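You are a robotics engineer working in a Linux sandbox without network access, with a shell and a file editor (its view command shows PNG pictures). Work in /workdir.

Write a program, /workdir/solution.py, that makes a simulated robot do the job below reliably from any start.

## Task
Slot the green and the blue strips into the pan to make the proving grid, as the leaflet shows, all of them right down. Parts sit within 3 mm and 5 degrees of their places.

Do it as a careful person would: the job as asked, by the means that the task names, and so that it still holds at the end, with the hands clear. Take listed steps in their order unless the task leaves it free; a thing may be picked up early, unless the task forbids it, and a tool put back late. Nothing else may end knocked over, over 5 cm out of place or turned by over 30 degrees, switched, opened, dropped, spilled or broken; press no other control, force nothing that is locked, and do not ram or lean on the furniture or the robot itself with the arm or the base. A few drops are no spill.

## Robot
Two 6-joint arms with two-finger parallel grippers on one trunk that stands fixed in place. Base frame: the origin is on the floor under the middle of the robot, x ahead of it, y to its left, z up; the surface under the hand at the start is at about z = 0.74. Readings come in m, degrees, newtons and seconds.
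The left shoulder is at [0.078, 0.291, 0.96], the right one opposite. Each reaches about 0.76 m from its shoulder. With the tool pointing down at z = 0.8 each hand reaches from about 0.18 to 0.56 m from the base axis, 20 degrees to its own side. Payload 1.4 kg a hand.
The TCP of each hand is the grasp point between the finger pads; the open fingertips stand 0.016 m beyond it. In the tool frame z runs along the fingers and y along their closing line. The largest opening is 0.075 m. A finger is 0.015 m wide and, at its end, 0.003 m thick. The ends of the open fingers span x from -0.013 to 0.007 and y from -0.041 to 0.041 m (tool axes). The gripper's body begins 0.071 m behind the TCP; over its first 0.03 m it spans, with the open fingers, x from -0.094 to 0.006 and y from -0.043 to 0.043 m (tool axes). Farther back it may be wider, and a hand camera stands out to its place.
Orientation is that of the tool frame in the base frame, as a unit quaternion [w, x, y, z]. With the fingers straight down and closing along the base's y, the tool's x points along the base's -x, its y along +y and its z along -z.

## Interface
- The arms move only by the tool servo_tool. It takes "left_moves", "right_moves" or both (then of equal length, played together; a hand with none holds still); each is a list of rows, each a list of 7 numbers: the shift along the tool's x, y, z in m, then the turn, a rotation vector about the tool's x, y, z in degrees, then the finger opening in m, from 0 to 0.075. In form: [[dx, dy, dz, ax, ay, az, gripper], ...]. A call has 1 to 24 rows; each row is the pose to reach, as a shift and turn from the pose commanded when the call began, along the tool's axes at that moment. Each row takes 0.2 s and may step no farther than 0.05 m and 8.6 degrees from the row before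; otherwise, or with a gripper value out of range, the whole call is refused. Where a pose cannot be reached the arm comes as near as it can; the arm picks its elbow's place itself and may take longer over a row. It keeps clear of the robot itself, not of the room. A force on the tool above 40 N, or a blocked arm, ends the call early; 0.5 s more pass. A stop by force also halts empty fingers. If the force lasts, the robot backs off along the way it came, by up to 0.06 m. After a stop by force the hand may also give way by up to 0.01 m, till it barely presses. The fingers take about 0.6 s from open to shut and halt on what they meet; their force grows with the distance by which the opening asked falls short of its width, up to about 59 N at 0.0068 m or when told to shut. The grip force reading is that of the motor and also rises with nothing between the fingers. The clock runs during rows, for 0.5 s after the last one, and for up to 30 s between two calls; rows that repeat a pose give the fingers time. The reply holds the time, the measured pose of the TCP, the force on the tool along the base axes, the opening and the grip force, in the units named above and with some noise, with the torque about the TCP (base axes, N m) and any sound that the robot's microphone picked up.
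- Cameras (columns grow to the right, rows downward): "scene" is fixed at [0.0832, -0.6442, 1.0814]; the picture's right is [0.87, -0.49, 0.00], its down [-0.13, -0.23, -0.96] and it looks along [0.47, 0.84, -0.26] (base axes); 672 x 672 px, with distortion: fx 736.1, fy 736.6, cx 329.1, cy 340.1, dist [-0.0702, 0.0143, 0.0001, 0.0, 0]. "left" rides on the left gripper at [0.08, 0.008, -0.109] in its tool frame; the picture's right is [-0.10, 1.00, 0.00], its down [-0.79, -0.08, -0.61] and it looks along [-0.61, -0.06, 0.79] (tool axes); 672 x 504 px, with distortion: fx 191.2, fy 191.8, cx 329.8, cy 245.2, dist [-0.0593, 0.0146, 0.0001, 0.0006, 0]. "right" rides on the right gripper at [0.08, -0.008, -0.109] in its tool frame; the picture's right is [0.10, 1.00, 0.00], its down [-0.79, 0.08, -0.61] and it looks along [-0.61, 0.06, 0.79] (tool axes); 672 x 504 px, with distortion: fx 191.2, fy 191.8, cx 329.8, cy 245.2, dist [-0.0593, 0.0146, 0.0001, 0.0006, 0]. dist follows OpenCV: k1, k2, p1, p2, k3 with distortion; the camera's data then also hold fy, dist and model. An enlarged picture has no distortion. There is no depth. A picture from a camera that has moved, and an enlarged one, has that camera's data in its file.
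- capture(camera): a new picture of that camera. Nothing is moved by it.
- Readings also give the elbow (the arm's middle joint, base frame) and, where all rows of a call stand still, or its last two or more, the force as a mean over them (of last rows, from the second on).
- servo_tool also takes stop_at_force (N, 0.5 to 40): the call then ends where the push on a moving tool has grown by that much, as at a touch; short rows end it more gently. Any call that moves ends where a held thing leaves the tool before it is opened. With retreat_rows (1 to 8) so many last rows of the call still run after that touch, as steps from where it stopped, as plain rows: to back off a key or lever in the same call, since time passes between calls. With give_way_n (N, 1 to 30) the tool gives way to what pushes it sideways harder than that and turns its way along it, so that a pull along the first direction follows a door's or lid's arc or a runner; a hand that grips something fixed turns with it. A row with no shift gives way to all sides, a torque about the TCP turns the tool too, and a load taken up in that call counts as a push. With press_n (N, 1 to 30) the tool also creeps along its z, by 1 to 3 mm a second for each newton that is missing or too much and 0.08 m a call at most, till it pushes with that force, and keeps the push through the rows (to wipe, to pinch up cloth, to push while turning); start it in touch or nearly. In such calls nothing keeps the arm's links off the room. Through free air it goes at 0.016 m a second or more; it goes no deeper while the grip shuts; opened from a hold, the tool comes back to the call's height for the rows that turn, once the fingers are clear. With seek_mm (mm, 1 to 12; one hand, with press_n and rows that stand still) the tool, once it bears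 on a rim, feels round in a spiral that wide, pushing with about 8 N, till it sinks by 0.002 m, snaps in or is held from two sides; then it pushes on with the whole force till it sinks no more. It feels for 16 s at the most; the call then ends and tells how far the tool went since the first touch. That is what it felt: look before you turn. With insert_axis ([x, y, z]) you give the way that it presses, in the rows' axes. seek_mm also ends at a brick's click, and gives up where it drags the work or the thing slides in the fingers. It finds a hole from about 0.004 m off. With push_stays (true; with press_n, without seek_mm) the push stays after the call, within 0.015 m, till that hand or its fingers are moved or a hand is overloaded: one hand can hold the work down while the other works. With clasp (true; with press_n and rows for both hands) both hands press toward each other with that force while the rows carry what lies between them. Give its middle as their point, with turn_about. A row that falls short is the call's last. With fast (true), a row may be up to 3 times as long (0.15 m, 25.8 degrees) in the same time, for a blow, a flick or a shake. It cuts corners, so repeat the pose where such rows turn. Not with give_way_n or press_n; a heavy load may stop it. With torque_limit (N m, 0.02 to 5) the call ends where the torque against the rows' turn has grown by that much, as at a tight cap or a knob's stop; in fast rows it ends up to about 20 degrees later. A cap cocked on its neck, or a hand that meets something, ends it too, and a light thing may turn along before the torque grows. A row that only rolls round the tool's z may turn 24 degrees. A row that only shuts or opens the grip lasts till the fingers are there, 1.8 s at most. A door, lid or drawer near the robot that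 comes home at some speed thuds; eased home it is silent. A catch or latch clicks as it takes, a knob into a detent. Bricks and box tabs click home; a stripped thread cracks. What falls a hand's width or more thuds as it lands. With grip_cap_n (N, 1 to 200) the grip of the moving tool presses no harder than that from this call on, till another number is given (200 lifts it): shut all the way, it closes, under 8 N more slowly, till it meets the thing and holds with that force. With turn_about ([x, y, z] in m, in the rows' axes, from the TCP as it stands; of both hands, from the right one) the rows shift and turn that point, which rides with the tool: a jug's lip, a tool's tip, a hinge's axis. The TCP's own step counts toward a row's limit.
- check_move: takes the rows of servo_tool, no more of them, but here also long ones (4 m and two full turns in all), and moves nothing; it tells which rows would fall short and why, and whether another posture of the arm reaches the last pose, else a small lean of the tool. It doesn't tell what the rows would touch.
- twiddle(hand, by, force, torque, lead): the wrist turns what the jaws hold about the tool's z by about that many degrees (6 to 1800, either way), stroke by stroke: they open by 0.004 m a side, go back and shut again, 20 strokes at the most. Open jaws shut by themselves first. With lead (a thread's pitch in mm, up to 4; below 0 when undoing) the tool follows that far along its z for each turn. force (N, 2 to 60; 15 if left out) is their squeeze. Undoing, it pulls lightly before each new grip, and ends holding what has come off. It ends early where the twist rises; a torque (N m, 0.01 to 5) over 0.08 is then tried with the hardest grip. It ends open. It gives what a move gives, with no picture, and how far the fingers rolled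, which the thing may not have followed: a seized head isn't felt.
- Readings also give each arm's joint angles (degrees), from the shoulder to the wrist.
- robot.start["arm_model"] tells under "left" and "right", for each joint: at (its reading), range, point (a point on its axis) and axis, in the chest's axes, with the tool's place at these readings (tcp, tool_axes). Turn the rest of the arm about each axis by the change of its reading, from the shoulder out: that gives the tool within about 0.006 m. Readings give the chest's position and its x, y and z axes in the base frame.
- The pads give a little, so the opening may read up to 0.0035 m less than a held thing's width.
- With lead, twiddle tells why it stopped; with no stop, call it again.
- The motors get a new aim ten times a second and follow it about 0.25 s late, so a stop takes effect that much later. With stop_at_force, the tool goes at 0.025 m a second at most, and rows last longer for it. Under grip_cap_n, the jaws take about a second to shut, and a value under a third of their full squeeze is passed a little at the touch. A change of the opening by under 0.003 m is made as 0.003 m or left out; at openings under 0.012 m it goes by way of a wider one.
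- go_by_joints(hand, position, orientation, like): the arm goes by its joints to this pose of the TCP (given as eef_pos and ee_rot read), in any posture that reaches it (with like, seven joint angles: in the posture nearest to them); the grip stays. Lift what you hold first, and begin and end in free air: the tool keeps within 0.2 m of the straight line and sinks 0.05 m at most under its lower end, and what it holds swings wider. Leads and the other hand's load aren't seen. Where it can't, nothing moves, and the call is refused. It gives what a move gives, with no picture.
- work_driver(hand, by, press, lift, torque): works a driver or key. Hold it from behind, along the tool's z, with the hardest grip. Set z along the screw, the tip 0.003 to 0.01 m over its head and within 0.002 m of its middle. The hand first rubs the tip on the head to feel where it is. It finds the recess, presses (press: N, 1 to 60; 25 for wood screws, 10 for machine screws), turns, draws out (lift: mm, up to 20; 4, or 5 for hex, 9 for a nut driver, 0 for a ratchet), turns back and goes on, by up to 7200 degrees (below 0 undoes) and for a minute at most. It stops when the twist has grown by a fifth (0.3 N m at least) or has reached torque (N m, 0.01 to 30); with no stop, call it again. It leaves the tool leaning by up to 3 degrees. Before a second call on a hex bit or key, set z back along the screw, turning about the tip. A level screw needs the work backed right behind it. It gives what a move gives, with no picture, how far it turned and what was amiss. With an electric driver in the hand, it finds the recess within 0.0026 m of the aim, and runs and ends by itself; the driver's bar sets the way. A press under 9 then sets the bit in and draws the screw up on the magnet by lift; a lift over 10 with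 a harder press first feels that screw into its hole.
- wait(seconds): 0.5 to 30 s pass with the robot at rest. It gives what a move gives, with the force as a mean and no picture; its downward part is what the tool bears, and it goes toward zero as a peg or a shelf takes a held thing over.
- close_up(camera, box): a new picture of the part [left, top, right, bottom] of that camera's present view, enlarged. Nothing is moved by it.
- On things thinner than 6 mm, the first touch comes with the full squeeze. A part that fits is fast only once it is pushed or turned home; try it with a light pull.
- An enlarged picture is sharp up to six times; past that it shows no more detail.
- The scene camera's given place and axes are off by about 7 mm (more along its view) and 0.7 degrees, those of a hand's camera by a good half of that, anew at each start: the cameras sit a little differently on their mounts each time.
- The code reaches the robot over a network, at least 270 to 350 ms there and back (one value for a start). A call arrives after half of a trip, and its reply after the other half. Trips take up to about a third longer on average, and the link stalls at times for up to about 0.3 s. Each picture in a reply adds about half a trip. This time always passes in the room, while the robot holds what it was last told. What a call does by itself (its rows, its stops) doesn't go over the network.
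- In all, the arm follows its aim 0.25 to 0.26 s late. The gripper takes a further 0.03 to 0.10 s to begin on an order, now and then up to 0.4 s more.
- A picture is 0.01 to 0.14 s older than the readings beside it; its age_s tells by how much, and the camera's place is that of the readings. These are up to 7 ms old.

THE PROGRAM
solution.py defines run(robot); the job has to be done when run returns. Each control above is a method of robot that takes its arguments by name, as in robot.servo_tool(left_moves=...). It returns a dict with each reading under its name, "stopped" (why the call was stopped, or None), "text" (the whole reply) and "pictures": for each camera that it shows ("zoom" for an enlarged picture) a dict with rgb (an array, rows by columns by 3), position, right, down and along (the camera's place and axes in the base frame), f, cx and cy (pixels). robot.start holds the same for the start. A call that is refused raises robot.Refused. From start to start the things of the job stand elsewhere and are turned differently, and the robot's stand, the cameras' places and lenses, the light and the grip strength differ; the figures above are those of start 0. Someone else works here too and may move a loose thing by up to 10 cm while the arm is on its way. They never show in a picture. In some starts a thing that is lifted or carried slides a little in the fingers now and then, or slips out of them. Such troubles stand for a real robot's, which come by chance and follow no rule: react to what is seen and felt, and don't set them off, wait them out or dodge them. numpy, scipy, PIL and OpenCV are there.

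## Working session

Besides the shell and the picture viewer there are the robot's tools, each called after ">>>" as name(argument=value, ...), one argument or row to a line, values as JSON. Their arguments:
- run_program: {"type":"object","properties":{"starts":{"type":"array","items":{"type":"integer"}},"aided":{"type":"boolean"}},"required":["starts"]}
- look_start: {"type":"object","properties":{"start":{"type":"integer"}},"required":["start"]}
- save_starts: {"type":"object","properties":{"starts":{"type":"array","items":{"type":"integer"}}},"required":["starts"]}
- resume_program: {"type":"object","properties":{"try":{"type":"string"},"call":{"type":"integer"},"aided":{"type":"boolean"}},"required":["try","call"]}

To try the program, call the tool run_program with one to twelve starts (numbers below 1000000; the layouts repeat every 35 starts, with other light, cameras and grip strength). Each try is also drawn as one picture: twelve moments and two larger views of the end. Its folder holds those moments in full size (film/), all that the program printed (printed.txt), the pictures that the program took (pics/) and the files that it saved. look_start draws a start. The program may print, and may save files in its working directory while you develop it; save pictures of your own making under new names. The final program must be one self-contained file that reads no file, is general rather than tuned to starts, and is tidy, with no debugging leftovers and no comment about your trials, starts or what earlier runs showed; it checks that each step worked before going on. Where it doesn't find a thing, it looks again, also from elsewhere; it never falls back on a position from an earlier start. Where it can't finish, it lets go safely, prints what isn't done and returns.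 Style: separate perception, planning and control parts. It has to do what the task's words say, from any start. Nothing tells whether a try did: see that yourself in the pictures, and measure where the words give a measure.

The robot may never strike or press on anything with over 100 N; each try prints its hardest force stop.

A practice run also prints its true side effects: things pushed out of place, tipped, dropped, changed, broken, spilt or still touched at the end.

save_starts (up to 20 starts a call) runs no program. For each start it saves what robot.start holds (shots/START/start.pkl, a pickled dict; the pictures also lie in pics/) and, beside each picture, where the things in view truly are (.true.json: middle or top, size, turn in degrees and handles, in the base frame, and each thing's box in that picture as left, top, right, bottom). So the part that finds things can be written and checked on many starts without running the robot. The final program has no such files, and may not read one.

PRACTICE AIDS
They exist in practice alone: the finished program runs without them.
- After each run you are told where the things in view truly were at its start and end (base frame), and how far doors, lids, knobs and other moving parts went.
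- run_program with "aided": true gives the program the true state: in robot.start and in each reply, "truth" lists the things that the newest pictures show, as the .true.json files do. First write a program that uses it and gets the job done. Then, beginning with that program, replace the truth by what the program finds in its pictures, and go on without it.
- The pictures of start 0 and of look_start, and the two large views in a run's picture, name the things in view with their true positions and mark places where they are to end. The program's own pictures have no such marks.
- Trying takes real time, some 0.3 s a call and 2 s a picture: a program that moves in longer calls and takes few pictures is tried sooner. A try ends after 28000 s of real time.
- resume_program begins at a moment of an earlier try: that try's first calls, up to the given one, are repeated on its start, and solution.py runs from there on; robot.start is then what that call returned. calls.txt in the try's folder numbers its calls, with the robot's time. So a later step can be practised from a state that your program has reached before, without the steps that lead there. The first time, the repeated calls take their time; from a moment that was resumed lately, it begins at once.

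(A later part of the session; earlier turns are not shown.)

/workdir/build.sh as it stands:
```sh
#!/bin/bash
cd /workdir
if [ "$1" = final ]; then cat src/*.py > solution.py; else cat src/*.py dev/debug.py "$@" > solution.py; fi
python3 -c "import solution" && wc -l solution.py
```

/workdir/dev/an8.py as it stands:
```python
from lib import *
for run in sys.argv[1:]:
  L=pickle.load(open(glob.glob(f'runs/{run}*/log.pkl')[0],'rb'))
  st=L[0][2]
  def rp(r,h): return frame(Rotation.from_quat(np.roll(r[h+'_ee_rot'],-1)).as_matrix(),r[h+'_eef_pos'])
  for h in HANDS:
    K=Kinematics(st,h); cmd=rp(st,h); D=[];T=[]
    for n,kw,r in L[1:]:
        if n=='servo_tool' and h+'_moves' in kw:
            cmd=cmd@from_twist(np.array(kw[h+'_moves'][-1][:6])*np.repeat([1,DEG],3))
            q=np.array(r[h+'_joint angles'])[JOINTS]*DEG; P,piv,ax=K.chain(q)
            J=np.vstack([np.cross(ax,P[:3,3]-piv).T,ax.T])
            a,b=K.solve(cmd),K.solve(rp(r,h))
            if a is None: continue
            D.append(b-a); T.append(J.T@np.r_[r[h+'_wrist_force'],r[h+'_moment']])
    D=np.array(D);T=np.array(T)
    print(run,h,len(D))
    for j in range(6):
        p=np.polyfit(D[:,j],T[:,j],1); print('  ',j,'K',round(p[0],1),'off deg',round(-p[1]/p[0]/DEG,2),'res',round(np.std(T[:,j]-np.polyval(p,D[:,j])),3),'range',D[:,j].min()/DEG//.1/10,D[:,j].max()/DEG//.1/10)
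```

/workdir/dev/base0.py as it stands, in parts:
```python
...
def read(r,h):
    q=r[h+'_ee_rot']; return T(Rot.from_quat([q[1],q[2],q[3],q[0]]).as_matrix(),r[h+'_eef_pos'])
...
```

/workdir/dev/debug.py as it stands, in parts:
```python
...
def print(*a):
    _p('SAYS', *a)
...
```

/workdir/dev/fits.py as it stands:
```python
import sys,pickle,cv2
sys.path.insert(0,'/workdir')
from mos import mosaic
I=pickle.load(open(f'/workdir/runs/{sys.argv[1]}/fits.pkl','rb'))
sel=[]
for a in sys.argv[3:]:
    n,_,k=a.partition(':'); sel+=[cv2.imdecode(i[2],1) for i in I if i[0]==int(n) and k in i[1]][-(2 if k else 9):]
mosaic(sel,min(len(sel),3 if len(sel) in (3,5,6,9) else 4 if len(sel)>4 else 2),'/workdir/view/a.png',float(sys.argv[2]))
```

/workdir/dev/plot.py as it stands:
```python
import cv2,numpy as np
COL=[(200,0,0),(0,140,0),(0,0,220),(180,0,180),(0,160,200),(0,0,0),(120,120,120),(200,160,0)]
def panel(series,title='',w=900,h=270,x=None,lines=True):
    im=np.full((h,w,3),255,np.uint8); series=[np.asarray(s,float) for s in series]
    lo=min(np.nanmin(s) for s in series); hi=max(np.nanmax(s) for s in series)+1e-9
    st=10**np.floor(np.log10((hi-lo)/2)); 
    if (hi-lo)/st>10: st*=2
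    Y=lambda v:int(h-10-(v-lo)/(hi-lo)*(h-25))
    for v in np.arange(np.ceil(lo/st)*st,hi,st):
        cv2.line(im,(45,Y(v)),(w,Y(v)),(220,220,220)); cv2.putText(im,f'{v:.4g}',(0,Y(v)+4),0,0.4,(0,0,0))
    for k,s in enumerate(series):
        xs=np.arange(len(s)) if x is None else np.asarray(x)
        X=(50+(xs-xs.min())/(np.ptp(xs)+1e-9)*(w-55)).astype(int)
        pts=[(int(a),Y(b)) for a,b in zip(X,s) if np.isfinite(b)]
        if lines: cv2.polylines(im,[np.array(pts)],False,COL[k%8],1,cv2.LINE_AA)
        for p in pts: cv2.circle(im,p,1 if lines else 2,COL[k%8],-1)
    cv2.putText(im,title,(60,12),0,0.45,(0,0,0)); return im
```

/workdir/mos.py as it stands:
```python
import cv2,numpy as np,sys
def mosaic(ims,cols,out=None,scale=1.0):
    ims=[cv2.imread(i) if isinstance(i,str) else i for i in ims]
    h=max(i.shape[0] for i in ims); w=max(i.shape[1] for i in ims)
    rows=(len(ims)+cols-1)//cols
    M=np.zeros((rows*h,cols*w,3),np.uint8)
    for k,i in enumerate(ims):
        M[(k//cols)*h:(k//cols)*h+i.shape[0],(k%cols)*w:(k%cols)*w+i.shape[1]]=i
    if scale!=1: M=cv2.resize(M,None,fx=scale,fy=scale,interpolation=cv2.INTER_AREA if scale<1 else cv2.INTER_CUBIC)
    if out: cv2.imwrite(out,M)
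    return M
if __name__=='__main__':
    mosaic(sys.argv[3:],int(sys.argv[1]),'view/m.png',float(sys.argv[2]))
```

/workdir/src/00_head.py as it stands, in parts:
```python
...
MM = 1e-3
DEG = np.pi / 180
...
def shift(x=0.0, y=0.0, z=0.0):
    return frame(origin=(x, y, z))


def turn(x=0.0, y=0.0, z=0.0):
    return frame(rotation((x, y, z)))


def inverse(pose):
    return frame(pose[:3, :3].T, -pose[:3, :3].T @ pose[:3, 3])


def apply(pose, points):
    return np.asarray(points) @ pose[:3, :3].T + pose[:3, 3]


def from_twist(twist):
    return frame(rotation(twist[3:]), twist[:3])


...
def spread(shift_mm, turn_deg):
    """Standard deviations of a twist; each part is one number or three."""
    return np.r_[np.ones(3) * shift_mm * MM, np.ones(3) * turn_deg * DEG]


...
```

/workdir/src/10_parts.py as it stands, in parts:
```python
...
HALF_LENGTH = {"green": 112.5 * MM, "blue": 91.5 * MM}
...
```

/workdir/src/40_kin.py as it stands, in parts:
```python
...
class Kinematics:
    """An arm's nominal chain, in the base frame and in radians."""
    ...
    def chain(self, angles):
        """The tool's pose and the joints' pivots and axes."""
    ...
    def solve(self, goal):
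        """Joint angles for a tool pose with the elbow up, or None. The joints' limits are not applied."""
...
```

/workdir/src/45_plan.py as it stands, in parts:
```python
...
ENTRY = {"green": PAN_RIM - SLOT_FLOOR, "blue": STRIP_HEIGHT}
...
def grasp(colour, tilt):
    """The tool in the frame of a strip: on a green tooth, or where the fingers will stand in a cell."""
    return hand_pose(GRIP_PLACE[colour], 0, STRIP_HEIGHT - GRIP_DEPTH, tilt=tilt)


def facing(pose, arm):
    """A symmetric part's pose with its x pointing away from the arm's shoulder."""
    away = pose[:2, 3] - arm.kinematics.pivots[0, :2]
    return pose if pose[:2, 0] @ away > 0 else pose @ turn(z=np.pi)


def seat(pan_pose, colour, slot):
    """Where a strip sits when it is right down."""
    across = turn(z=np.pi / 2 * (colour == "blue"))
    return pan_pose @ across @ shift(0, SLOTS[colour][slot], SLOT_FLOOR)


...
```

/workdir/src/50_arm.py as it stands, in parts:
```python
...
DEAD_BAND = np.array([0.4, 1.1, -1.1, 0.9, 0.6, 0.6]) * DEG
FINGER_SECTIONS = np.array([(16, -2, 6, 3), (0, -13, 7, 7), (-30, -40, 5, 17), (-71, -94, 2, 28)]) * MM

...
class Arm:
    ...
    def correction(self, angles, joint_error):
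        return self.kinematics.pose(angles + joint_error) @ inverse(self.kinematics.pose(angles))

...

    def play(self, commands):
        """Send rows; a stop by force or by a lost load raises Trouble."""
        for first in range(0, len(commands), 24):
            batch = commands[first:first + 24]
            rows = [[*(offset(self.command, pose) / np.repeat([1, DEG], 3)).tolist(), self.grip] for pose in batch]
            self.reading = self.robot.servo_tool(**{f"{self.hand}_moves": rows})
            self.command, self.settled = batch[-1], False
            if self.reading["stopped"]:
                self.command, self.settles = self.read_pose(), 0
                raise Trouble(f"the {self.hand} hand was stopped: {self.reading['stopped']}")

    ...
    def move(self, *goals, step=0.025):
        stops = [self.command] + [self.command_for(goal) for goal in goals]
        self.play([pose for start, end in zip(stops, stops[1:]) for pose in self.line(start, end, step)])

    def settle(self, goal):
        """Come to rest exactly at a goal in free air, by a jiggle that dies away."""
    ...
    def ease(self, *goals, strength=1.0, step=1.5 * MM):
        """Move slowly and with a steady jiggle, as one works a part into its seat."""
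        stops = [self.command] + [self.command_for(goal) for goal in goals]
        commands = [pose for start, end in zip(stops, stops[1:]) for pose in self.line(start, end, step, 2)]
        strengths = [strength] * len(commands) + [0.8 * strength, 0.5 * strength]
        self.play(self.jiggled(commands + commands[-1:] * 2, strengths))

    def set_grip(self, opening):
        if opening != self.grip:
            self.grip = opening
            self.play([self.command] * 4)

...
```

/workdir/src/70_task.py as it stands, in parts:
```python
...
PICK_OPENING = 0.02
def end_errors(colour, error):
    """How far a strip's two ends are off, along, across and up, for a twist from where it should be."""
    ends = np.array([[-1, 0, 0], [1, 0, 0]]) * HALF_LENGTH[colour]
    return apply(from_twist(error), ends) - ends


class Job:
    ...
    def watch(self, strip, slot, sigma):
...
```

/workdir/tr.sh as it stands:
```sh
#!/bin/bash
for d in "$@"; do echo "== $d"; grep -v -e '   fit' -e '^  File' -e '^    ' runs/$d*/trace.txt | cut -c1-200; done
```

```bash
cd /workdir && ./tr.sh 012 013; python3 dev/an8.py 012 013
```

```text
== 012
runs/012_start0/trace.txt:[19] SAYS left 0 1.5 [ 2.12 -1.5   6.07  0.02 -0.51 -0.62  0.39  0.03  0.09] [0.36 0.44 0.73 0.04 0.09 0.11 0.19 0.05 0.09]
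runs/012_start0/trace.txt:[34] SAYS left 0.7 1.5 [ 1.66 -0.77  4.21 -0.02 -0.44 -0.29  0.13  0.05  0.03] [0.81 0.7  1.08 0.08 0.08 0.28 0.18 0.1  0.1 ]
runs/012_start0/trace.txt:[49] SAYS left 1.0 1.5 [ 1.33 -0.64  3.09 -0.03 -0.36 -0.16  0.01 -0.02  0.02] [0.63 0.5  0.74 0.06 0.09 0.19 0.13 0.05 0.09]
runs/012_start0/trace.txt:[63] SAYS left 1.0 0.6 [ 0.92 -0.63  2.17  0.05 -0.24 -0.13  0.    0.13  0.06] [0.71 0.98 0.75 0.08 0.07 0.16 0.12 0.05 0.07]
runs/012_start0/trace.txt:[78] SAYS left 1.3 1.5 [ 1.   -1.06  1.64  0.04 -0.17 -0.11 -0.12 -0.03  0.03] [0.92 0.93 0.85 0.12 0.13 0.2  0.11 0.07 0.06]
runs/012_start0/trace.txt:[93] SAYS left 1.3 0.6 [ 0.75 -0.74  1.81  0.02 -0.18 -0.14  0.   -0.02  0.  ] [0.63 0.52 0.56 0.07 0.07 0.12 0.09 0.1  0.07]
runs/012_start0/trace.txt:[108] SAYS left 1.6 1.0 [ 0.38 -0.18  1.18  0.02 -0.13 -0.07  0.05  0.07  0.04] [0.47 0.35 0.41 0.07 0.05 0.12 0.08 0.07 0.06]
runs/012_start0/trace.txt:[108] SAYS dq [-0.    0.5   1.09 -1.58 -0.   -0.  ]
runs/012_start0/trace.txt:[128] SAYS right 0 1.5 [ 0.33  0.32  2.45 -0.02 -0.   -0.56  0.49 -0.04  0.06] [0.42 0.39 1.16 0.02 0.12 0.36 0.27 0.08 0.05]
runs/012_start0/trace.txt:[143] SAYS right 0.7 1.5 [ 0.11  0.26  1.19 -0.   -0.08 -0.14  0.11 -0.04  0.07] [0.29 0.67 1.69 0.07 0.18 0.18 0.13 0.08 0.11]
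runs/012_start0/trace.txt:[158] SAYS right 1.0 1.5 [ 0.36  0.07  1.1  -0.03 -0.15  0.02 -0.04 -0.02  0.04] [0.63 0.74 0.83 0.05 0.16 0.3  0.13 0.07 0.05]
runs/012_start0/trace.txt:[173] SAYS right 1.0 0.6 [-0.06 -0.23 -0.51 -0.03 -0.19  0.45 -0.39 -0.03  0.09] [0.32 0.66 1.3  0.06 0.11 0.22 0.17 0.07 0.06]
runs/012_start0/trace.txt:[188] SAYS right 1.3 1.5 [-0.22  0.13  1.92  0.03 -0.31  0.12  0.   -0.01  0.01] [0.77 0.17 0.86 0.08 0.14 0.21 0.16 0.09 0.05]
runs/012_start0/trace.txt:[203] SAYS right 1.3 0.6 [-0.12  0.35  0.67  0.03 -0.26  0.31 -0.27 -0.04 -0.03] [0.48 0.33 0.43 0.06 0.1  0.22 0.13 0.12 0.14]
runs/012_start0/trace.txt:[218] SAYS right 1.6 1.0 [ 0.13  0.48  0.71  0.01 -0.14  0.1  -0.17 -0.03  0.19] [0.84 0.59 0.86 0.08 0.21 0.32 0.22 0.07 0.1 ]
runs/012_start0/trace.txt:[218] SAYS dq [-0.    0.14  1.56 -1.7  -0.   -0.  ]
runs/012_start0/trace.txt:[224] STOPPED stopped in row 8 (left hand): the force on the tool passed its limit at 42 N (the readings are from after the stop); the commanded pose is now the measured one
runs/012_start0/trace.txt:[224] CRASH Traceback (most recent call last):
runs/012_start0/trace.txt:<run_path>.Trouble: the left hand was stopped: stopped in row 8 (left hand): the force on the tool passed its limit at 42 N (the readings are from after the stop); the comman
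runs/012_start0/trace.txt:
runs/012_start0/trace.txt:[224] END robot time 683.6 cpu 1
runs/012_start3/trace.txt:[19] SAYS left 0 1.5 [ 1.58 -1.34  5.77  0.05 -0.44 -0.65  0.52  0.02 -0.01] [0.39 0.74 0.83 0.06 0.05 0.24 0.21 0.07 0.07]
runs/012_start3/trace.txt:[34] SAYS left 0.7 1.5 [ 1.5  -0.93  3.19  0.01 -0.36 -0.17 -0.05  0.03 -0.01] [0.52 0.58 1.17 0.06 0.09 0.3  0.26 0.05 0.06]
runs/012_start3/trace.txt:[49] SAYS left 1.0 1.5 [ 1.55 -1.54  2.85  0.08 -0.36 -0.09 -0.24  0.03 -0.02] [0.6  0.42 0.8  0.06 0.12 0.2  0.13 0.06 0.11]
runs/012_start3/trace.txt:[63] SAYS left 1.0 0.6 [ 0.74 -0.43  1.97  0.01 -0.33  0.06 -0.14  0.07  0.1 ] [0.49 0.49 0.32 0.05 0.04 0.11 0.08 0.04 0.11]
runs/012_start3/trace.txt:[78] SAYS left 1.3 1.5 [ 1.26 -0.4   1.52  0.02 -0.26  0.05 -0.26  0.18  0.04] [0.44 0.13 0.67 0.03 0.07 0.15 0.14 0.09 0.12]
runs/012_start3/trace.txt:[93] SAYS left 1.3 0.6 [ 0.99 -0.42  1.33 -0.02 -0.22  0.04 -0.21  0.03  0.  ] [0.85 0.16 1.22 0.09 0.12 0.23 0.19 0.14 0.24]
runs/012_start3/trace.txt:[108] SAYS left 1.6 1.0 [ 0.46 -0.36  0.92  0.03 -0.28  0.23 -0.32  0.08  0.09] [0.4  0.58 0.67 0.07 0.11 0.17 0.21 0.03 0.1 ]
runs/012_start3/trace.txt:[108] SAYS dq [-0.    0.5   1.09 -1.58 -0.   -0.  ]
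runs/012_start3/trace.txt:[128] SAYS right 0 1.5 [ 1.15  1.74  4.63  0.05 -0.08 -0.91  0.53  0.01 -0.01] [0.37 0.54 1.15 0.06 0.14 0.21 0.16 0.02 0.14]
runs/012_start3/trace.txt:[143] SAYS right 0.7 1.5 [ 0.47  0.22  1.41 -0.01 -0.08 -0.18  0.13  0.02 -0.11] [0.71 1.1  1.66 0.05 0.15 0.26 0.14 0.06 0.08]
runs/012_start3/trace.txt:[158] SAYS right 1.0 1.5 [ 0.26 -0.17  0.86 -0.01 -0.15  0.09 -0.06  0.1   0.08] [0.57 0.48 0.81 0.08 0.07 0.16 0.13 0.07 0.08]
runs/012_start3/trace.txt:[173] SAYS right 1.0 0.6 [-0.14  0.13  1.45  0.02 -0.23  0.08  0.01 -0.01  0.  ] [0.73 0.64 0.71 0.05 0.16 0.36 0.19 0.03 0.06]
runs/012_start3/trace.txt:[188] SAYS right 1.3 1.5 [ 0.46  0.85  1.48  0.04 -0.13 -0.1  -0.04 -0.01 -0.07] [0.74 0.97 1.84 0.07 0.14 0.25 0.14 0.06 0.1 ]
runs/012_start3/trace.txt:[203] SAYS right 1.3 0.6 [-0.06  0.09  1.21 -0.01 -0.25  0.17 -0.09 -0.06 -0.02] [0.3  0.74 0.67 0.05 0.14 0.2  0.17 0.09 0.07]
runs/012_start3/trace.txt:[218] SAYS right 1.6 1.0 [ 0.33  0.12 -0.37  0.02 -0.09  0.26 -0.32  0.09 -0.01] [0.96 0.95 1.27 0.03 0.16 0.53 0.23 0.1  0.08]
runs/012_start3/trace.txt:[218] SAYS dq [-0.    0.14  1.56 -1.7  -0.   -0.  ]
runs/012_start3/trace.txt:[224] STOPPED stopped in row 8 (left hand): the force on the tool passed its limit at 42 N (the readings are from after the stop); the commanded pose is now the measured one
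runs/012_start3/trace.txt:[224] CRASH Traceback (most recent call last):
runs/012_start3/trace.txt:<run_path>.Trouble: the left hand was stopped: stopped in row 8 (left hand): the force on the tool passed its limit at 42 N (the readings are from after the stop); the comman
runs/012_start3/trace.txt:
runs/012_start3/trace.txt:[224] END robot time 686.1 cpu 1
== 013
012 left 113
   0 K 29.2 off deg 0.02 res 0.217 range -0.4 0.5
   1 K 42.5 off deg -0.08 res 0.677 range -6.4 1.4
   2 K 39.6 off deg -0.04 res 0.485 range -3.3 1.4
   3 K 5.1 off deg -1.41 res 0.343 range -1.2 10.0
   4 K 3.7 off deg -0.03 res 0.102 range -1.9 0.6
   5 K 3.1 off deg 0.21 res 0.043 range -1.0 1.8
012 right 111
   0 K 8.2 off deg 0.07 res 0.221 range -0.6 0.4
   1 K -18.6 off deg 0.84 res 0.369 range -1.3 1.6
   2 K 36.1 off deg -0.47 res 0.53 range -1.3 1.5
   3 K -27.6 off deg 0.39 res 0.481 range -1.0 0.8
   4 K 2.2 off deg 0.02 res 0.082 range -0.5 0.5
   5 K 1.1 off deg -0.81 res 0.064 range -0.7 0.6grep: runs/013*/trace.txt: No such file or directory
Traceback (most recent call last):
  File "/workdir/dev/an8.py", line 3, in <module>
    L=pickle.load(open(glob.glob(f'runs/{run}*/log.pkl')[0],'rb'))
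                       ~~~~~~~~~~~~~~~~~~~~~~~~~~~~~~~~~^^^
IndexError: list index out of range
```

```bash
cd /workdir && python3 - <<'E'
s=open('src/50_arm.py').read()
s=s.replace('''FINGER_SECTIONS =''','''STIFFNESS = np.array([80, 80, 80, 10, 10, 10])
FINGER_SECTIONS =''')
s=s.replace('''    def play(self, commands):''','''    def bearing(self, goal, force, point):
        """The goal moved on by as much as the soft joints give way when the tool exerts a force at a point."""
        angles = self.angles()
        _, pivots, axes = self.kinematics.chain(angles)
        return self.correction(angles, np.cross(axes, point - pivots) @ force / STIFFNESS) @ goal

    def play(self, commands):''')
open('src/50_arm.py','w').write(s)
E
cat > tr.sh <<'E'
#!/bin/bash
for d in "$@"; do for f in runs/$d*/trace.txt; do echo "== $f"; grep -v -e '   fit' -e '^  File' -e '^    ' $f | cut -c1-200; done; done
E
cat > dev/e7.py <<'E'

def _insert(self, arm, strip, slot):
    colour, scene = strip.kind, self.scene
    half = HALF_LENGTH[colour]
    def at(low, first, second, back=0.0, lean=0.0, press=0.0):
        place = facing(seat(scene.pan.pose, colour, slot), arm)
        pose = place @ shift(-low * back * MM, 0, (first + second) / 2 * MM) @ turn(y=low * (second - first) * MM / (2 * half))
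        return arm.bearing(pose @ inverse(strip.in_tool), place[:3, :3] @ [low * lean, 0, -press], pose[:3, 3])
    tight = spread([1.5, 0.7, 1.5], [0.7, 1, 0.5])
    def look(tag):
        e = self.watch(strip, slot, tight); en = end_errors(colour, e)
        return f'{tag} x {e[0]/MM:4.1f} y {en[:,1]/MM} z {en[:,2]/MM}', en
    arm.move(at(1, 65, 65))
    top = ENTRY[colour] / MM
    arm.settle(at(1, top + 16, top + 16))
    self.watch(strip, slot, spread([4, 1.5, 4], [1.5, 3, 1]))
    trials = [(1, 1.0), (-1, 1.0), (1, 1.3), (-1, 1.3)] + [(1, 1.3), (-1, 1.3)] * 2
    for k, (low, strength) in enumerate(trials):
        for _ in range(4):
            arm.settle(at(low, top + 5, top + 15, 3.5))
            a, en = look('A')
            if np.abs(en[:, 1]).max() < 1.0 * MM: break
        if colour == 'green':
            arm.ease(at(low, 13, 25, 3.5), at(low, 13, 25, -0.5, 1.5), strength=strength)
        else:
            arm.ease(at(low, 14, 24, 3.5), at(low, 14, 24, -0.5, 1.5), strength=strength)
        b, en = look('B')
        arm.ease(at(low, 12, 14, -0.5, 1.5, 1), at(low, 0, 0, 0, 0, 4), strength=strength)
        c, en = look('C')
        ok = en[:, 2].max() < 1.5 * MM
        print(colour, slot, low, strength, a, b, c, 'OK' if ok else 'FAIL')
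        if k >= 3 and ok: break
        arm.ease(at(low, 5, 5), at(low, top + 5, top + 5), step=3 * MM)
        self.watch(strip, slot, spread([4, 1.5, 4], [1.5, 3, 1]))
    arm.ease(at(1, 0, 0))
    arm.set_grip(PICK_OPENING)
    up = at(1, 65, 65)
    strip.holder, strip.slot = None, slot
    arm.move(up, step=0.01)
    print(look('R')[0])
Job.insert = _insert
E
./build.sh dev/e7.py
```

```text
1264 solution.py
```

>>> run_program(
  starts=[0,1],
  aided=true,
)

```text
start 0: the program ran to its end; ended at 349 s after 168 calls; force stops 0; side effects: grid long1 is still touched; picture: runs/013_start0/film.png
truly, at the start (base frame, m): slotted pan middle [0.436, 0.055, 0.754], turned -9.0 degrees; long green strip middle [0.49, 0.21, 0.764], turned 0.0 degrees; long green strip middle [0.49, 0.246, 0.764], turned 0.0 degrees; long green strip middle [0.49, 0.282, 0.764], turned 0.0 degrees; short blue strip middle [0.49, -0.11, 0.764], turned 0.0 degrees; short blue strip middle [0.49, -0.146, 0.764], turned 0.0 degrees; short blue strip middle [0.49, -0.182, 0.764], turned 0.0 degrees; short blue strip middle [0.49, -0.218, 0.764], turned 0.0 degrees; small crock middle [0.535, -0.42, 0.812], turned 180.0 degrees; red knob middle [0.51, 0.425, 0.755], turned -90.0 degrees
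truly, at the end (base frame, m): slotted pan middle [0.398, 0.06, 0.754], turned -8.0 degrees; long green strip middle [0.403, 0.101, 0.767], turned -8.0 degrees; long green strip middle [0.403, 0.052, 0.81], turned -8.0 degrees; long green strip middle [0.49, 0.282, 0.764], turned 0.0 degrees; short blue strip middle [0.49, -0.11, 0.764], turned 0.0 degrees; short blue strip middle [0.49, -0.146, 0.764], turned 0.0 degrees; short blue strip middle [0.49, -0.182, 0.764], turned 0.0 degrees; short blue strip middle [0.49, -0.218, 0.764], turned 0.0 degrees; small crock middle [0.535, -0.42, 0.812], turned 180.0 degrees; proving grid leaflet middle [0.778, 0.085, 0.873], turned -82.0 degrees; red knob middle [0.51, 0.425, 0.755], turned -90.0 degrees
x  0.4 y [0.3 0.1] z [27.  15.6] C x  0.2 y [0.3 0.4] z [0.6 0.1] OK
[97] SAYS green 0 -1 1.0 A x  3.2 y [ 0.1 -0.6] z [25.6 35.3] B x -0.2 y [0.3 0.1] z [12.5 24.8] C x -0.7 y [ 0.3 -0.3] z [0.5 0.4] OK
[117] SAYS green 0 1 1.3 A x -5.1 y [0.7 0.8] z [34.9 23.7] B x  0.4 y [-0.2  0.3] z [27.5 15.7] C x  0.1 y [ 0.1 -0. ] z [0.5 0.1] OK
[135] SAYS green 0 -1 1.3 A x  4.4 y [ 0.1 -0.2] z [26.7 37.5] B x  7.8 y [-1.   0.5] z [11.9 30.4] C x  9.3 y [-1.9 -1.2] z [ 7.5 21.6] FAIL
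[149] SAYS green 0 1 1.3 A x -3.4 y [-0.5 -0.9] z [35.9 25.5] B x  1.1 y [0.6 0.1] z [26.5 14.9] C x  3.1 y [ 0.9 -1.1] z [ 0.4 -1.3] OK
[154] SAYS R x  2.7 y [ 0.6 -1.4] z [ 0.4 -1. ]
[168] CRASH Traceback (most recent call last):
  File "solution.py", line 1219, in run
    try: _run(spy)
         ~~~~^^^^^
  File "solution.py", line 1150, in run
    Job(robot).do()
    ~~~~~~~~~~~
[168] END robot time 346.9 cpu 15

start 1: the program ran to its end; ended at 362 s after 175 calls; force stops 0; side effects: grid long1 is still touched; picture: runs/013_start1/film.png
truly, at the start (base frame, m): slotted pan middle [0.513, 0.043, 0.754], turned 78.0 degrees; long green strip middle [0.49, 0.21, 0.764], turned 0.0 degrees; long green strip middle [0.49, 0.246, 0.764], turned 0.0 degrees; long green strip middle [0.49, 0.282, 0.764], turned 0.0 degrees; short blue strip middle [0.49, -0.11, 0.764], turned 0.0 degrees; short blue strip middle [0.49, -0.146, 0.764], turned 0.0 degrees; short blue strip middle [0.49, -0.182, 0.764], turned 0.0 degrees; short blue strip middle [0.49, -0.218, 0.764], turned 0.0 degrees; brass screw cap middle [0.455, 0.495, 0.747], turned -90.0 degrees; small crock middle [0.535, -0.42, 0.812], turned 180.0 degrees; red knob middle [0.51, 0.425, 0.755], turned -90.0 degrees; press stand middle [0.515, 0.62, 0.781], turned -90.0 degrees; plunger middle [0.565, 0.495, 0.794], turned -90.0 degrees; brass noodle die middle [0.455, 0.745, 0.745], turned -90.0 degrees
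truly, at the end (base frame, m): slotted pan middle [0.361, 0.057, 0.754], turned 78.0 degrees; long green strip middle [0.402, 0.048, 0.767], turned -102.0 degrees; long green strip middle [0.358, 0.055, 0.799], turned -102.0 degrees; long green strip middle [0.49, 0.282, 0.764], turned 0.0 degrees; short blue strip middle [0.49, -0.11, 0.764], turned 0.0 degrees; short blue strip middle [0.49, -0.146, 0.764], turned 0.0 degrees; short blue strip middle [0.49, -0.182, 0.764], turned 0.0 degrees; short blue strip middle [0.49, -0.218, 0.764], turned 0.0 degrees; small crock middle [0.535, -0.42, 0.812], turned 180.0 degrees; red knob middle [0.51, 0.425, 0.755], turned -90.0 degrees; proving grid leaflet middle [0.781, 0.092, 0.873], turned -93.0 degrees
.4 y [-0.6  0.2] z [26.2 15.4] C x  0.4 y [-0.1 -0.5] z [0.  0.2] OK
[108] SAYS green 0 -1 1.0 A x  2.7 y [-0.6 -0.2] z [25.5 34.9] B x -8.7 y [1.5 2.4] z [21.  25.5] C x -13.6 y [0.5 2. ] z [22.3 -0.8] FAIL
[125] SAYS green 0 1 1.3 A x -3.9 y [ 0.2 -0.2] z [36.  26.1] B x 10.1 y [3.6 3.1] z [24.7 21.1] C x 14.8 y [6.4 3.8] z [ 0.4 23.2] FAIL
[139] SAYS green 0 -1 1.3 A x  3.4 y [-0.3  0.6] z [25.8 35.5] B x -0.2 y [ 0.7 -0.7] z [13.6 25.1] C x -0.4 y [-0.  -0.3] z [-0.   0.2] OK
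[144] SAYS R x  0.1 y [-0.1 -0.5] z [0.  0.2]
[168] SAYS green 1 1 1.0 A x -3.7 y [0.2 0.1] z [35.3 25.3] B x 10.2 y [4.8 4.4] z [24.4 21. ] C x 14.2 y [7.2 4.9] z [ 0.1 22.4] FAIL
[175] CRASH Traceback (most recent call last):
  File "solution.py", line 1219, in run
    try: _run(spy)
         ~~~~^^^^^
  File "solution.py", line 1150, in run
    Job(robot).do()
    ~~~~~~~~~~~
[175] END robot time 360.8 cpu 15
```

```bash
cd /workdir && ./tr.sh 013 | grep -v -e WATCH -e '^\[28\] [gb]'
```

```text
== runs/013_start0/trace.txt
[6] FIND_PAN [440.5  56.6 740. ] ypr [173.8  -0.    0. ]
[10] FIND_PAN [435.6  60.8 740. ] ypr [173.7  -0.   -0. ]
[14] FIND_PAN [438.9  62.7 740. ] ypr [173.8  -0.   -0. ]
[19] FIND_PAN [432.3  57.3 740. ] ypr [171.5   0.   -0. ]
[23] FIND_PAN [429.8  59.1 740. ] ypr [171.5   0.   -0. ]
[27] FIND_PAN [430.9  57.2 740. ] ypr [171.6   0.   -0. ]
[28] left dq [ 1.1 -0.1  0.  -0.9 -0.4 -1.9] mount [-3.2 -0.4 -0.9  0.   0.2  0.1]
[28] right dq [-0.9  0.7 -0.5  2.   0.4  0. ] mount [ 0.7 -1.4 -0.6 -0.   0.3  0. ]
[28] pan [435.   49.4 740. ] ypr [170.6  -0.    0. ]
[48] HAULED left [347.2  64.  768. ] ypr [ 170.6   -0.  -180. ] [297.9  72.2 768. ] ypr [ 170.6   -0.  -180. ] at [300.3  69.1 770.2] ypr [ 170.8    0.7 -179.7]
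[51] FIND_PAN [399.   56.5 740. ] ypr [171.5  -0.    0. ]
[53] POST [ 310.  -143.5  880. ] ypr [180.  25. 180.]
[63] PICKED green [492.4 202.6 743.5] ypr [-0.7 -0.1 -3. ] opening 0.003 59.0
[79] SAYS green 0 1 1.0 A x -4.3 y [0.7 0.4] z [36.3 25.5] B x  0.4 y [0.3 0.1] z [27.  15.6] C x  0.2 y [0.3 0.4] z [0.6 0.1] OK
[97] SAYS green 0 -1 1.0 A x  3.2 y [ 0.1 -0.6] z [25.6 35.3] B x -0.2 y [0.3 0.1] z [12.5 24.8] C x -0.7 y [ 0.3 -0.3] z [0.5 0.4] OK
[117] SAYS green 0 1 1.3 A x -5.1 y [0.7 0.8] z [34.9 23.7] B x  0.4 y [-0.2  0.3] z [27.5 15.7] C x  0.1 y [ 0.1 -0. ] z [0.5 0.1] OK
[135] SAYS green 0 -1 1.3 A x  4.4 y [ 0.1 -0.2] z [26.7 37.5] B x  7.8 y [-1.   0.5] z [11.9 30.4] C x  9.3 y [-1.9 -1.2] z [ 7.5 21.6] FAIL
[149] SAYS green 0 1 1.3 A x -3.4 y [-0.5 -0.9] z [35.9 25.5] B x  1.1 y [0.6 0.1] z [26.5 14.9] C x  3.1 y [ 0.9 -1.1] z [ 0.4 -1.3] OK
[154] SAYS R x  2.7 y [ 0.6 -1.4] z [ 0.4 -1. ]
[162] PICKED green [489.2 237.9 741.9] ypr [-0.6 -0.  -3.9] opening 0.003 59.7
[168] FIND_PAN None
[168] CRASH Traceback (most recent call last):
<run_path>.Trouble: the pan is not in sight

[168] END robot time 346.9 cpu 15
== runs/013_start1/trace.txt
[6] FIND_PAN [530.3  57.7 740. ] ypr [81.4  0.   0. ]
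[10] FIND_PAN [522.9  62.7 740. ] ypr [81.5  0.   0. ]
[14] FIND_PAN [526.7  64.5 740. ] ypr [82.  0.  0.]
[19] FIND_PAN [492.6  44.5 740. ] ypr [80.5 -0.  -0. ]
[23] FIND_PAN [500.2  48.6 740. ] ypr [80.5 -0.  -0. ]
[27] FIND_PAN [499.2  47.9 740. ] ypr [80.4 -0.  -0. ]
[28] left dq [ 4.1 -0.8  0.6 -3.6  4.  -3. ] mount [-0.4 -0.6 -4.7 -0.1  0.1  0.1]
[28] right dq [-1.9  1.3 -1.3  3.9  1.2  2.7] mount [-1.2  1.7  3.2 -0.1  0.1  0.2]
[28] pan [513.6  27.2 740. ] ypr [75.4  0.   0. ]
[63] HAULED left [447.8  44.3 768. ] ypr [ 165.4   -0.  -180. ] [278.   51.9 768. ] ypr [ 165.4   -0.  -180. ] at [280.4  51.6 768.5] ypr [165.8   0.4 179.9]
[66] FIND_PAN [361.9  50.2 740. ] ypr [75.5  0.   0. ]
[68] POST [ 260.  -149.8  880. ] ypr [180.  25. 180.]
[78] PICKED green [497.2 194.1 743.1] ypr [-2.4  0.1 -2.5] opening 0.0031 50.9
[94] SAYS green 0 1 1.0 A x -5.0 y [-1.   0.5] z [35.2 25.5] B x  0.4 y [-0.6  0.2] z [26.2 15.4] C x  0.4 y [-0.1 -0.5] z [0.  0.2] OK
[108] SAYS green 0 -1 1.0 A x  2.7 y [-0.6 -0.2] z [25.5 34.9] B x -8.7 y [1.5 2.4] z [21.  25.5] C x -13.6 y [0.5 2. ] z [22.3 -0.8] FAIL
[125] SAYS green 0 1 1.3 A x -3.9 y [ 0.2 -0.2] z [36.  26.1] B x 10.1 y [3.6 3.1] z [24.7 21.1] C x 14.8 y [6.4 3.8] z [ 0.4 23.2] FAIL
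[139] SAYS green 0 -1 1.3 A x  3.4 y [-0.3  0.6] z [25.8 35.5] B x -0.2 y [ 0.7 -0.7] z [13.6 25.1] C x -0.4 y [-0.  -0.3] z [-0.   0.2] OK
[144] SAYS R x  0.1 y [-0.1 -0.5] z [0.  0.2]
[152] PICKED green [498.8 229.2 742.2] ypr [-2.3  0.  -3.5] opening 0.0031 50.8
[168] SAYS green 1 1 1.0 A x -3.7 y [0.2 0.1] z [35.3 25.3] B x 10.2 y [4.8 4.4] z [24.4 21. ] C x 14.2 y [7.2 4.9] z [ 0.1 22.4] FAIL
[175] CRASH Traceback (most recent call last):
<run_path>.Trouble: the strip is not in sight

[175] END robot time 360.8 cpu 15
```

```bash
cd /workdir && awk -F'[][]' '$2>=126 && $2<=168' runs/013_start0/trace.txt | grep -v -e '^  ' | cut -c1-150; awk -F'[][]' '$2>=168' runs/013_start1/trace.txt | grep -v -e '^  ' | cut -c1-150; python3 dev/fits.py 013_start0 1 128:pan 131:pan 148:pan 167:pan
```

```text
[126]    fit View panx1 sup 0.89 sc 0.62 n 663 moved [ 0. -0.  0.  0.  0.  0.] f=424 0.0s
[127]    fit View panx1 sup 0.91 sc 0.66 n 890 moved [ 0.3 -0.3  0.1 -0.   0.1 -0.1] f=274 0.1s
[127]    fit Strip greenx1 sup 0.80 sc 0.48 n 428 moved [ 0. -0. -0.  0. -0. -0.] f=424 0.0s
[127] WATCH green [ 4.4 -0.  32.1 -0.  -2.8 -0.1] ends [ 0.1 -0.2 26.7 37.5] tool [-0.1  0.1 36.8] ypr [179.6  10.  179.9] F [-0.7, 0.7, -0.9]
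[130]    fit View panx1 sup 0.88 sc 0.61 n 552 moved [-0.   0.2 -0.   0.  -0.  -0. ] f=424 0.0s
[131]    fit View panx1 sup 0.90 sc 0.64 n 849 moved [ 0.3  0.5  0.9 -0.4  0.1  0. ] f=257 0.0s
[131]    fit Strip greenx1 sup 0.81 sc 0.54 n 424 moved [0.  0.1 0.1 0.  0.  0. ] f=424 0.0s
[131] WATCH green [ 7.8 -0.3 21.1 -0.3 -4.7  0.4] ends [-1.   0.5 11.9 30.4] tool [-0.2  0.1 36.7] ypr [179.6  10.  180. ] F [1.6, 0.2, -0.6]
[134]    fit View panx1 sup 0.87 sc 0.59 n 546 moved [ 0.  -0.2 -0.1 -0.   0.   0. ] f=424 0.1s
[135]    fit View panx1 sup 0.90 sc 0.65 n 838 moved [-1.4  0.  -1.8  0.1 -0.2  0.1] f=248 0.2s
[135]    fit Strip greenx1 sup 0.83 sc 0.53 n 418 moved [ 0.6  0.  -0.1  0.  -1.   0.1] f=424 0.0s
[135] WATCH green [ 9.3 -1.5 14.5  0.1 -3.6  0.2] ends [-1.9 -1.2  7.5 21.6] tool [-0.2  0.  36.9] ypr [ 179.5    9.1 -180. ] F [-4.0, 2.0, 8.1]
[135] SAYS green 0 -1 1.3 A x  4.4 y [ 0.1 -0.2] z [26.7 37.5] B x  7.8 y [-1.   0.5] z [11.9 30.4] C x  9.3 y [-1.9 -1.2] z [ 7.5 21.6] FAIL
[137]    fit View panx1 sup 0.89 sc 0.59 n 545 moved [ 0.1  0.2  0.2  0.  -0.  -0. ] f=424 0.0s
[138]    fit View panx1 sup 0.92 sc 0.66 n 919 moved [ 0.8 -0.7  0.1  0.6  0.1  0. ] f=274 0.1s
[138]    fit Strip greenx1 sup 0.84 sc 0.55 n 426 moved [ 0.3 -0.  -0.  -0.1 -0.1 -0. ] f=424 0.1s
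[138] WATCH green [ 1.8  0.9 22.1  0.4 -0.5  0. ] ends [ 0.9  1.  21.1 23. ] tool [-0.3  0.  37. ] ypr [179.5   8.9 179.9] F [0.1, 0.6, 0.1]
[141]    fit View panx1 sup 0.90 sc 0.62 n 641 moved [-0.1 -0.2  0.2 -0.   0.   0. ] f=419 0.0s
[142]    fit View panx1 sup 0.92 sc 0.68 n 941 moved [-0.1  0.5  0.4 -0.3 -0.1 -0.1] f=282 0.0s
[142]    fit Strip greenx1 sup 0.80 sc 0.47 n 420 moved [ 0.2  0.1 -0.3 -0.1  0.2  0.1] f=419 0.1s
[142] WATCH green [-3.4 -0.7 30.7 -0.2  2.6 -0.1] ends [-0.5 -0.9 35.9 25.5] tool [-0.6 -0.3 37.4] ypr [179.4   9.1 179.8] F [-0.7, 1.5, -0.8]
[144]    fit View panx1 sup 0.87 sc 0.59 n 547 moved [ 0.1  0.1 -0.   0.  -0.  -0. ] f=424 0.1s
[145]    fit View panx1 sup 0.92 sc 0.66 n 917 moved [-0.4 -0.5 -0.7  0.  -0.1 -0. ] f=280 0.0s
[145]    fit Strip greenx1 sup 0.67 sc 0.42 n 366 moved [ 0.2 -0.3  0.1  0.   0.  -0.3] f=424 0.2s
[145] WATCH green [ 1.1  0.3 20.7  0.   3.  -0.1] ends [ 0.6  0.1 26.5 14.9] tool [-0.6 -0.2 37.8] ypr [179.6   9.2 179.8] F [-2.8, 1.3, -1.1]
[148]    fit View panx1 sup 0.85 sc 0.57 n 624 moved [-1.   0.1  0.1  0.1  0.2  0.1] f=423 0.0s
[149]    fit View panx1 sup 0.89 sc 0.63 n 879 moved [ 1.5  0.8  1.  -0.1 -0.  -0. ] f=257 0.0s
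[149]    fit Strip greenx1 sup 0.56 sc 0.32 n 303 moved [ 1.9 -0.6  0.1 -0.3  0.4 -0.5] f=423 0.2s
[149] WATCH green [ 3.1 -0.1 -0.5 -0.4  0.4 -0.5] ends [ 0.9 -1.1  0.4 -1.3] tool [-2.6 -0.7 39.2] ypr [-179.9    9.6  179.5] F [-0.5, 1.4, 1.4]
[149] SAYS green 0 1 1.3 A x -3.4 y [-0.5 -0.9] z [35.9 25.5] B x  1.1 y [0.6 0.1] z [26.5 14.9] C x  3.1 y [ 0.9 -1.1] z [ 0.4 -1.3] OK
[153]    fit View panx1 sup 0.80 sc 0.54 n 708 moved [ 0.1  0.2 -0.1  0.  -0.  -0. ] f=425 0.1s
[154]    fit View panx1 sup 0.78 sc 0.57 n 982 moved [ 0.2  1.1 -1.  -0.1  0.4  0.1] f=315 0.0s
[154]    fit Strip greenx1 sup 0.62 sc 0.40 n 531 moved [-0.4 -0.3  0.1 -0.1 -0.1 -0. ] f=425 0.2s
[154] WATCH green [ 2.7 -0.4 -0.3 -0.5  0.4 -0.5] ends [ 0.6 -1.4  0.4 -1. ] tool None F [-0.7, -0.3, -1.2]
[154] SAYS R x  2.7 y [ 0.6 -1.4] z [ 0.4 -1. ]
[158]    fit View panx7 sup 0.69 sc 0.37 n 1080 moved [ 6.  -3.5  1.2 -0.7 -0.7 -1.5] f=191 0.3s
[158]    fit Strip greenx1 sup 0.66 sc 0.35 n 290 moved [-4.  -2.8 -0.5 -4.2 -0.1  0.1] f=191 0.1s
[158]    fit Strip greenx1 sup 0.56 sc 0.31 n 210 moved [ 4.6  0.2 -0.4  0.4  0.   0. ] f=191 0.1s
[162] PICKED green [489.2 237.9 741.9] ypr [-0.6 -0.  -3.9] opening 0.003 59.7
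[166]    fit View panx1 sup 0.84 sc 0.55 n 524 moved [-0.2 -0.3  0.2 -0.   0.   0. ] f=394 0.1s
[167]    fit View panx1 sup 0.33 sc 0.22 n 928 moved [ 6.8 -1.1 -0.1 -0.3  0.8 -0.8] f=261 0.2s
[168]    fit View panx1 sup 0.46 sc 0.31 n 814 moved [ 0.5  5.4 -4.9 -1.   0.1  0.5] f=191 0.1s
[168] FIND_PAN None
[168] CRASH Traceback (most recent call last):
[168] END robot time 346.9 cpu 15
[168]    fit View panx1 sup 0.91 sc 0.65 n 746 moved [ 0.5  0.1  0.1 -0.3 -0.1 -0.1] f=185 0.0s
[168]    fit Strip greenx1 sup 0.89 sc 0.45 n 287 moved [ 1.2 -0.  -0.1 -0.1 -2.1 -0.2] f=476 0.0s
[168] WATCH green [14.2  6.  11.2  0.8 -5.7 -0.5] ends [ 7.2  4.9  0.1 22.4] tool [ 2.3 -0.4 36.9] ypr [-179.8    7.8 -179.8] F [-0.8, 1.5, 5.6]
[168] SAYS green 1 1 1.0 A x -3.7 y [0.2 0.1] z [35.3 25.3] B x 10.2 y [4.8 4.4] z [24.4 21. ] C x 14.2 y [7.2 4.9] z [ 0.1 22.4] FAIL
[170]    fit View panx1 sup 0.88 sc 0.60 n 611 moved [-0.   0.3 -0.2  0.  -0.  -0. ] f=476 0.1s
[171]    fit View panx1 sup 0.90 sc 0.65 n 876 moved [ 1.1 -0.9  1.1  0.4 -0.2  0. ] f=253 0.0s
[171]    fit Strip greenx1 sup 0.65 sc 0.35 n 264 moved [-0.1 -0.9  2.2 -0.5 -0.8 -0.2] f=476 0.3s
[171] WATCH green [ 1.2 -0.6 22.1 -0.9 -1.1 -0.7] ends [ 0.6 -1.9 20.  24.2] tool [ 3.4 -1.5 37.7] ypr [-179.6    7.   179.7] F [-0.1, -0.1, -0.1]
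[174]    fit View panx1 sup 0.87 sc 0.60 n 642 moved [-0.   0.  -0.1  0.  -0.   0. ] f=476 0.0s
[175]    fit View panx1 sup 0.75 sc 0.54 n 875 moved [ 1.9 -3.7  0.7  0.1  0.2 -0. ] f=266 0.0s
[175]    fit Strip greenx1 sup 0.43 sc 0.22 n 328 moved [-2.6  0.  -0.1 -0.4  2.6  0.4] f=476 0.2s
[175] CRASH Traceback (most recent call last):
[175] END robot time 360.8 cpu 15
```

View /workdir/view/a.png

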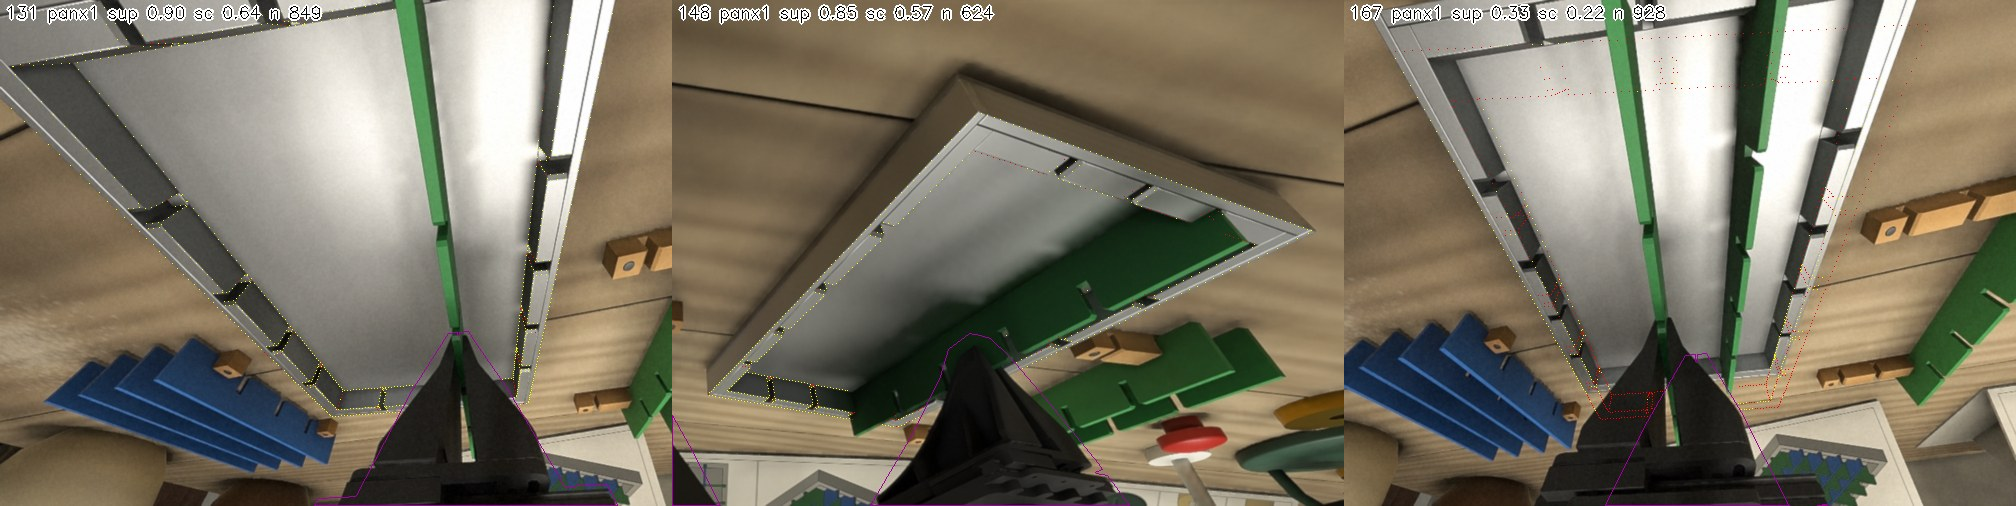

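```bash
cd /workdir && cat > dev/an9.py <<'E'
from lib import *
r=np.eye(4); P=from_twist(np.array([.1,.2,.3,.3,.2,.1]))
for k in range(40):
    r=r@inverse(P@r)@(P@r@from_twist(np.random.normal(size=6)*1e-3))
    if k%8==7: print(k,np.abs(r[:3,:3]@r[:3,:3].T-np.eye(3)).max())
st=pickle.load(open('shots/0/start.pkl','rb')); K=Kinematics(st,'left')
for x,y,yaw,tilt in [(0.4,0.06,0,10),(0.4,0.06,0,0),(0.4,0.06,0,20),(0.36,0.05,-100,10),(0.36,0.05,-100,0),(0.36,0.05,-80,20)]:
    place=shift(x,y,0.77)@turn(z=yaw*DEG); q=K.solve(place@grasp('green',tilt*DEG)); _,piv,ax=K.chain(q)
    print(x,y,yaw,tilt,q/DEG)
    for e in (-1,0,1):
        p=apply(place,[e*0.11,0,0]); J=(np.cross(ax,p-piv)@place[:3,:3]).T; C=J@np.diag(1/STIFFNESS)@J.T*1000
        print('   end',e,'mm per N down',-C[:,2],'diag',np.diag(C),'N per 5mm down',np.linalg.solve(C,[0,0,-5]),'jig',J@DEAD_BAND*1000)
E
python3 dev/an9.py
```

```text
7 1.2467804566540508e-12
15 8.18083456533003e-09
23 5.36729322045959e-05
31 0.29401865626162915
39 5.226051084463904e+240
0.4 0.06 0 10 [34.08 40.66 89.9  41.14 95.59 33.69]
   end -1 mm per N down [ 1.76  0.36 -2.71] diag [8.85 8.51 2.71] N per 5mm down [-0.49 -0.23 -2.19] jig [-0.91 -1.42 -2.57]
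   end 0 mm per N down [-1.56  1.25 -2.59] diag [8.85 7.54 2.59] N per 5mm down [ 0.34 -0.3  -2.28] jig [-0.91 -0.89 -3.37]
   end 1 mm per N down [-4.88  1.95 -5.29] diag [8.85 9.27 5.29] N per 5mm down [ 1.1  -0.28 -2.06] jig [-0.91 -0.36 -4.16]
0.4 0.06 0 0 [31.98 48.57 76.7  54.73 90.   32.  ]
   end -1 mm per N down [ 2.86  0.12 -3.65] diag [8.67 8.54 3.65] N per 5mm down [-0.66 -0.17 -1.89] jig [-1.36 -0.97 -2.6 ]
   end 0 mm per N down [-0.45  0.83 -2.63] diag [8.67 7.14 2.63] N per 5mm down [ 0.07 -0.22 -1.98] jig [-1.36 -0.58 -3.46]
   end 1 mm per N down [-3.77  1.54 -4.47] diag [8.67 8.47 4.47] N per 5mm down [ 0.77 -0.23 -1.84] jig [-1.36 -0.2  -4.31]
0.4 0.06 0 20 [ 36.46  34.3  101.51  27.89 101.74  34.8 ]
   end -1 mm per N down [ 0.6   0.72 -2.09] diag [8.57 8.42 2.09] N per 5mm down [-0.27 -0.3  -2.58] jig [-0.56 -1.83 -2.55]
   end 0 mm per N down [-2.61  1.71 -2.84] diag [8.57 7.9  2.84] N per 5mm down [ 0.72 -0.4  -2.66] jig [-0.56 -1.19 -3.29]
   end 1 mm per N down [-5.82  2.31 -6.33] diag [ 8.57 10.01  6.33] N per 5mm down [ 1.52 -0.35 -2.31] jig [-0.56 -0.55 -4.02]
0.36 0.05 -100 10 [ 41.61  35.52  98.69  40.51  81.5  -57.97]
   end -1 mm per N down [ 1.86 -0.94 -2.99] diag [ 7.21 10.86  2.99] N per 5mm down [-0.7   0.36 -2.22] jig [ 0.44 -1.44 -0.92]
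   end 0 mm per N down [-0.81 -1.79 -2.31] diag [7.21 9.19 2.31] N per 5mm down [ 0.17  0.47 -2.58] jig [ 0.44 -0.97 -2.8 ]
   end 1 mm per N down [-3.48 -2.46 -4.21] diag [ 7.21 10.2   4.21] N per 5mm down [ 1.03  0.42 -2.29] jig [ 0.44 -0.5  -4.69]
0.36 0.05 -100 0 [ 45.09  40.46  91.36  48.18  90.   -54.88]
   end -1 mm per N down [ 2.64 -0.59 -3.76] diag [ 7.3  10.3   3.76] N per 5mm down [-0.8   0.3  -1.93] jig [ 0.42 -1.35 -0.58]
   end 0 mm per N down [-0.08 -1.35 -2.38] diag [7.3  8.5  2.38] N per 5mm down [-0.08  0.39 -2.32] jig [ 0.42 -0.97 -2.51]
   end 1 mm per N down [-2.79 -2.11 -3.61] diag [7.3  9.43 3.61] N per 5mm down [ 0.76  0.37 -2.19] jig [ 0.42 -0.58 -4.45]
0.36 0.05 -80 20 [ 38.28  30.   108.56  26.24  76.86 -39.93]
   end -1 mm per N down [ 0.72 -0.8  -1.97] diag [8.18 8.94 1.97] N per 5mm down [-0.38  0.38 -2.83] jig [ 0.45 -1.65 -1.09]
   end 0 mm per N down [-2.35 -1.83 -2.53] diag [8.18 8.19 2.53] N per 5mm down [ 0.74  0.48 -3.01] jig [ 0.45 -1.03 -3.12]
   end 1 mm per N down [-5.42 -2.45 -5.77] diag [ 8.18 10.04  5.77] N per 5mm down [ 1.64  0.4  -2.58] jig [ 0.45 -0.42 -5.15]
```

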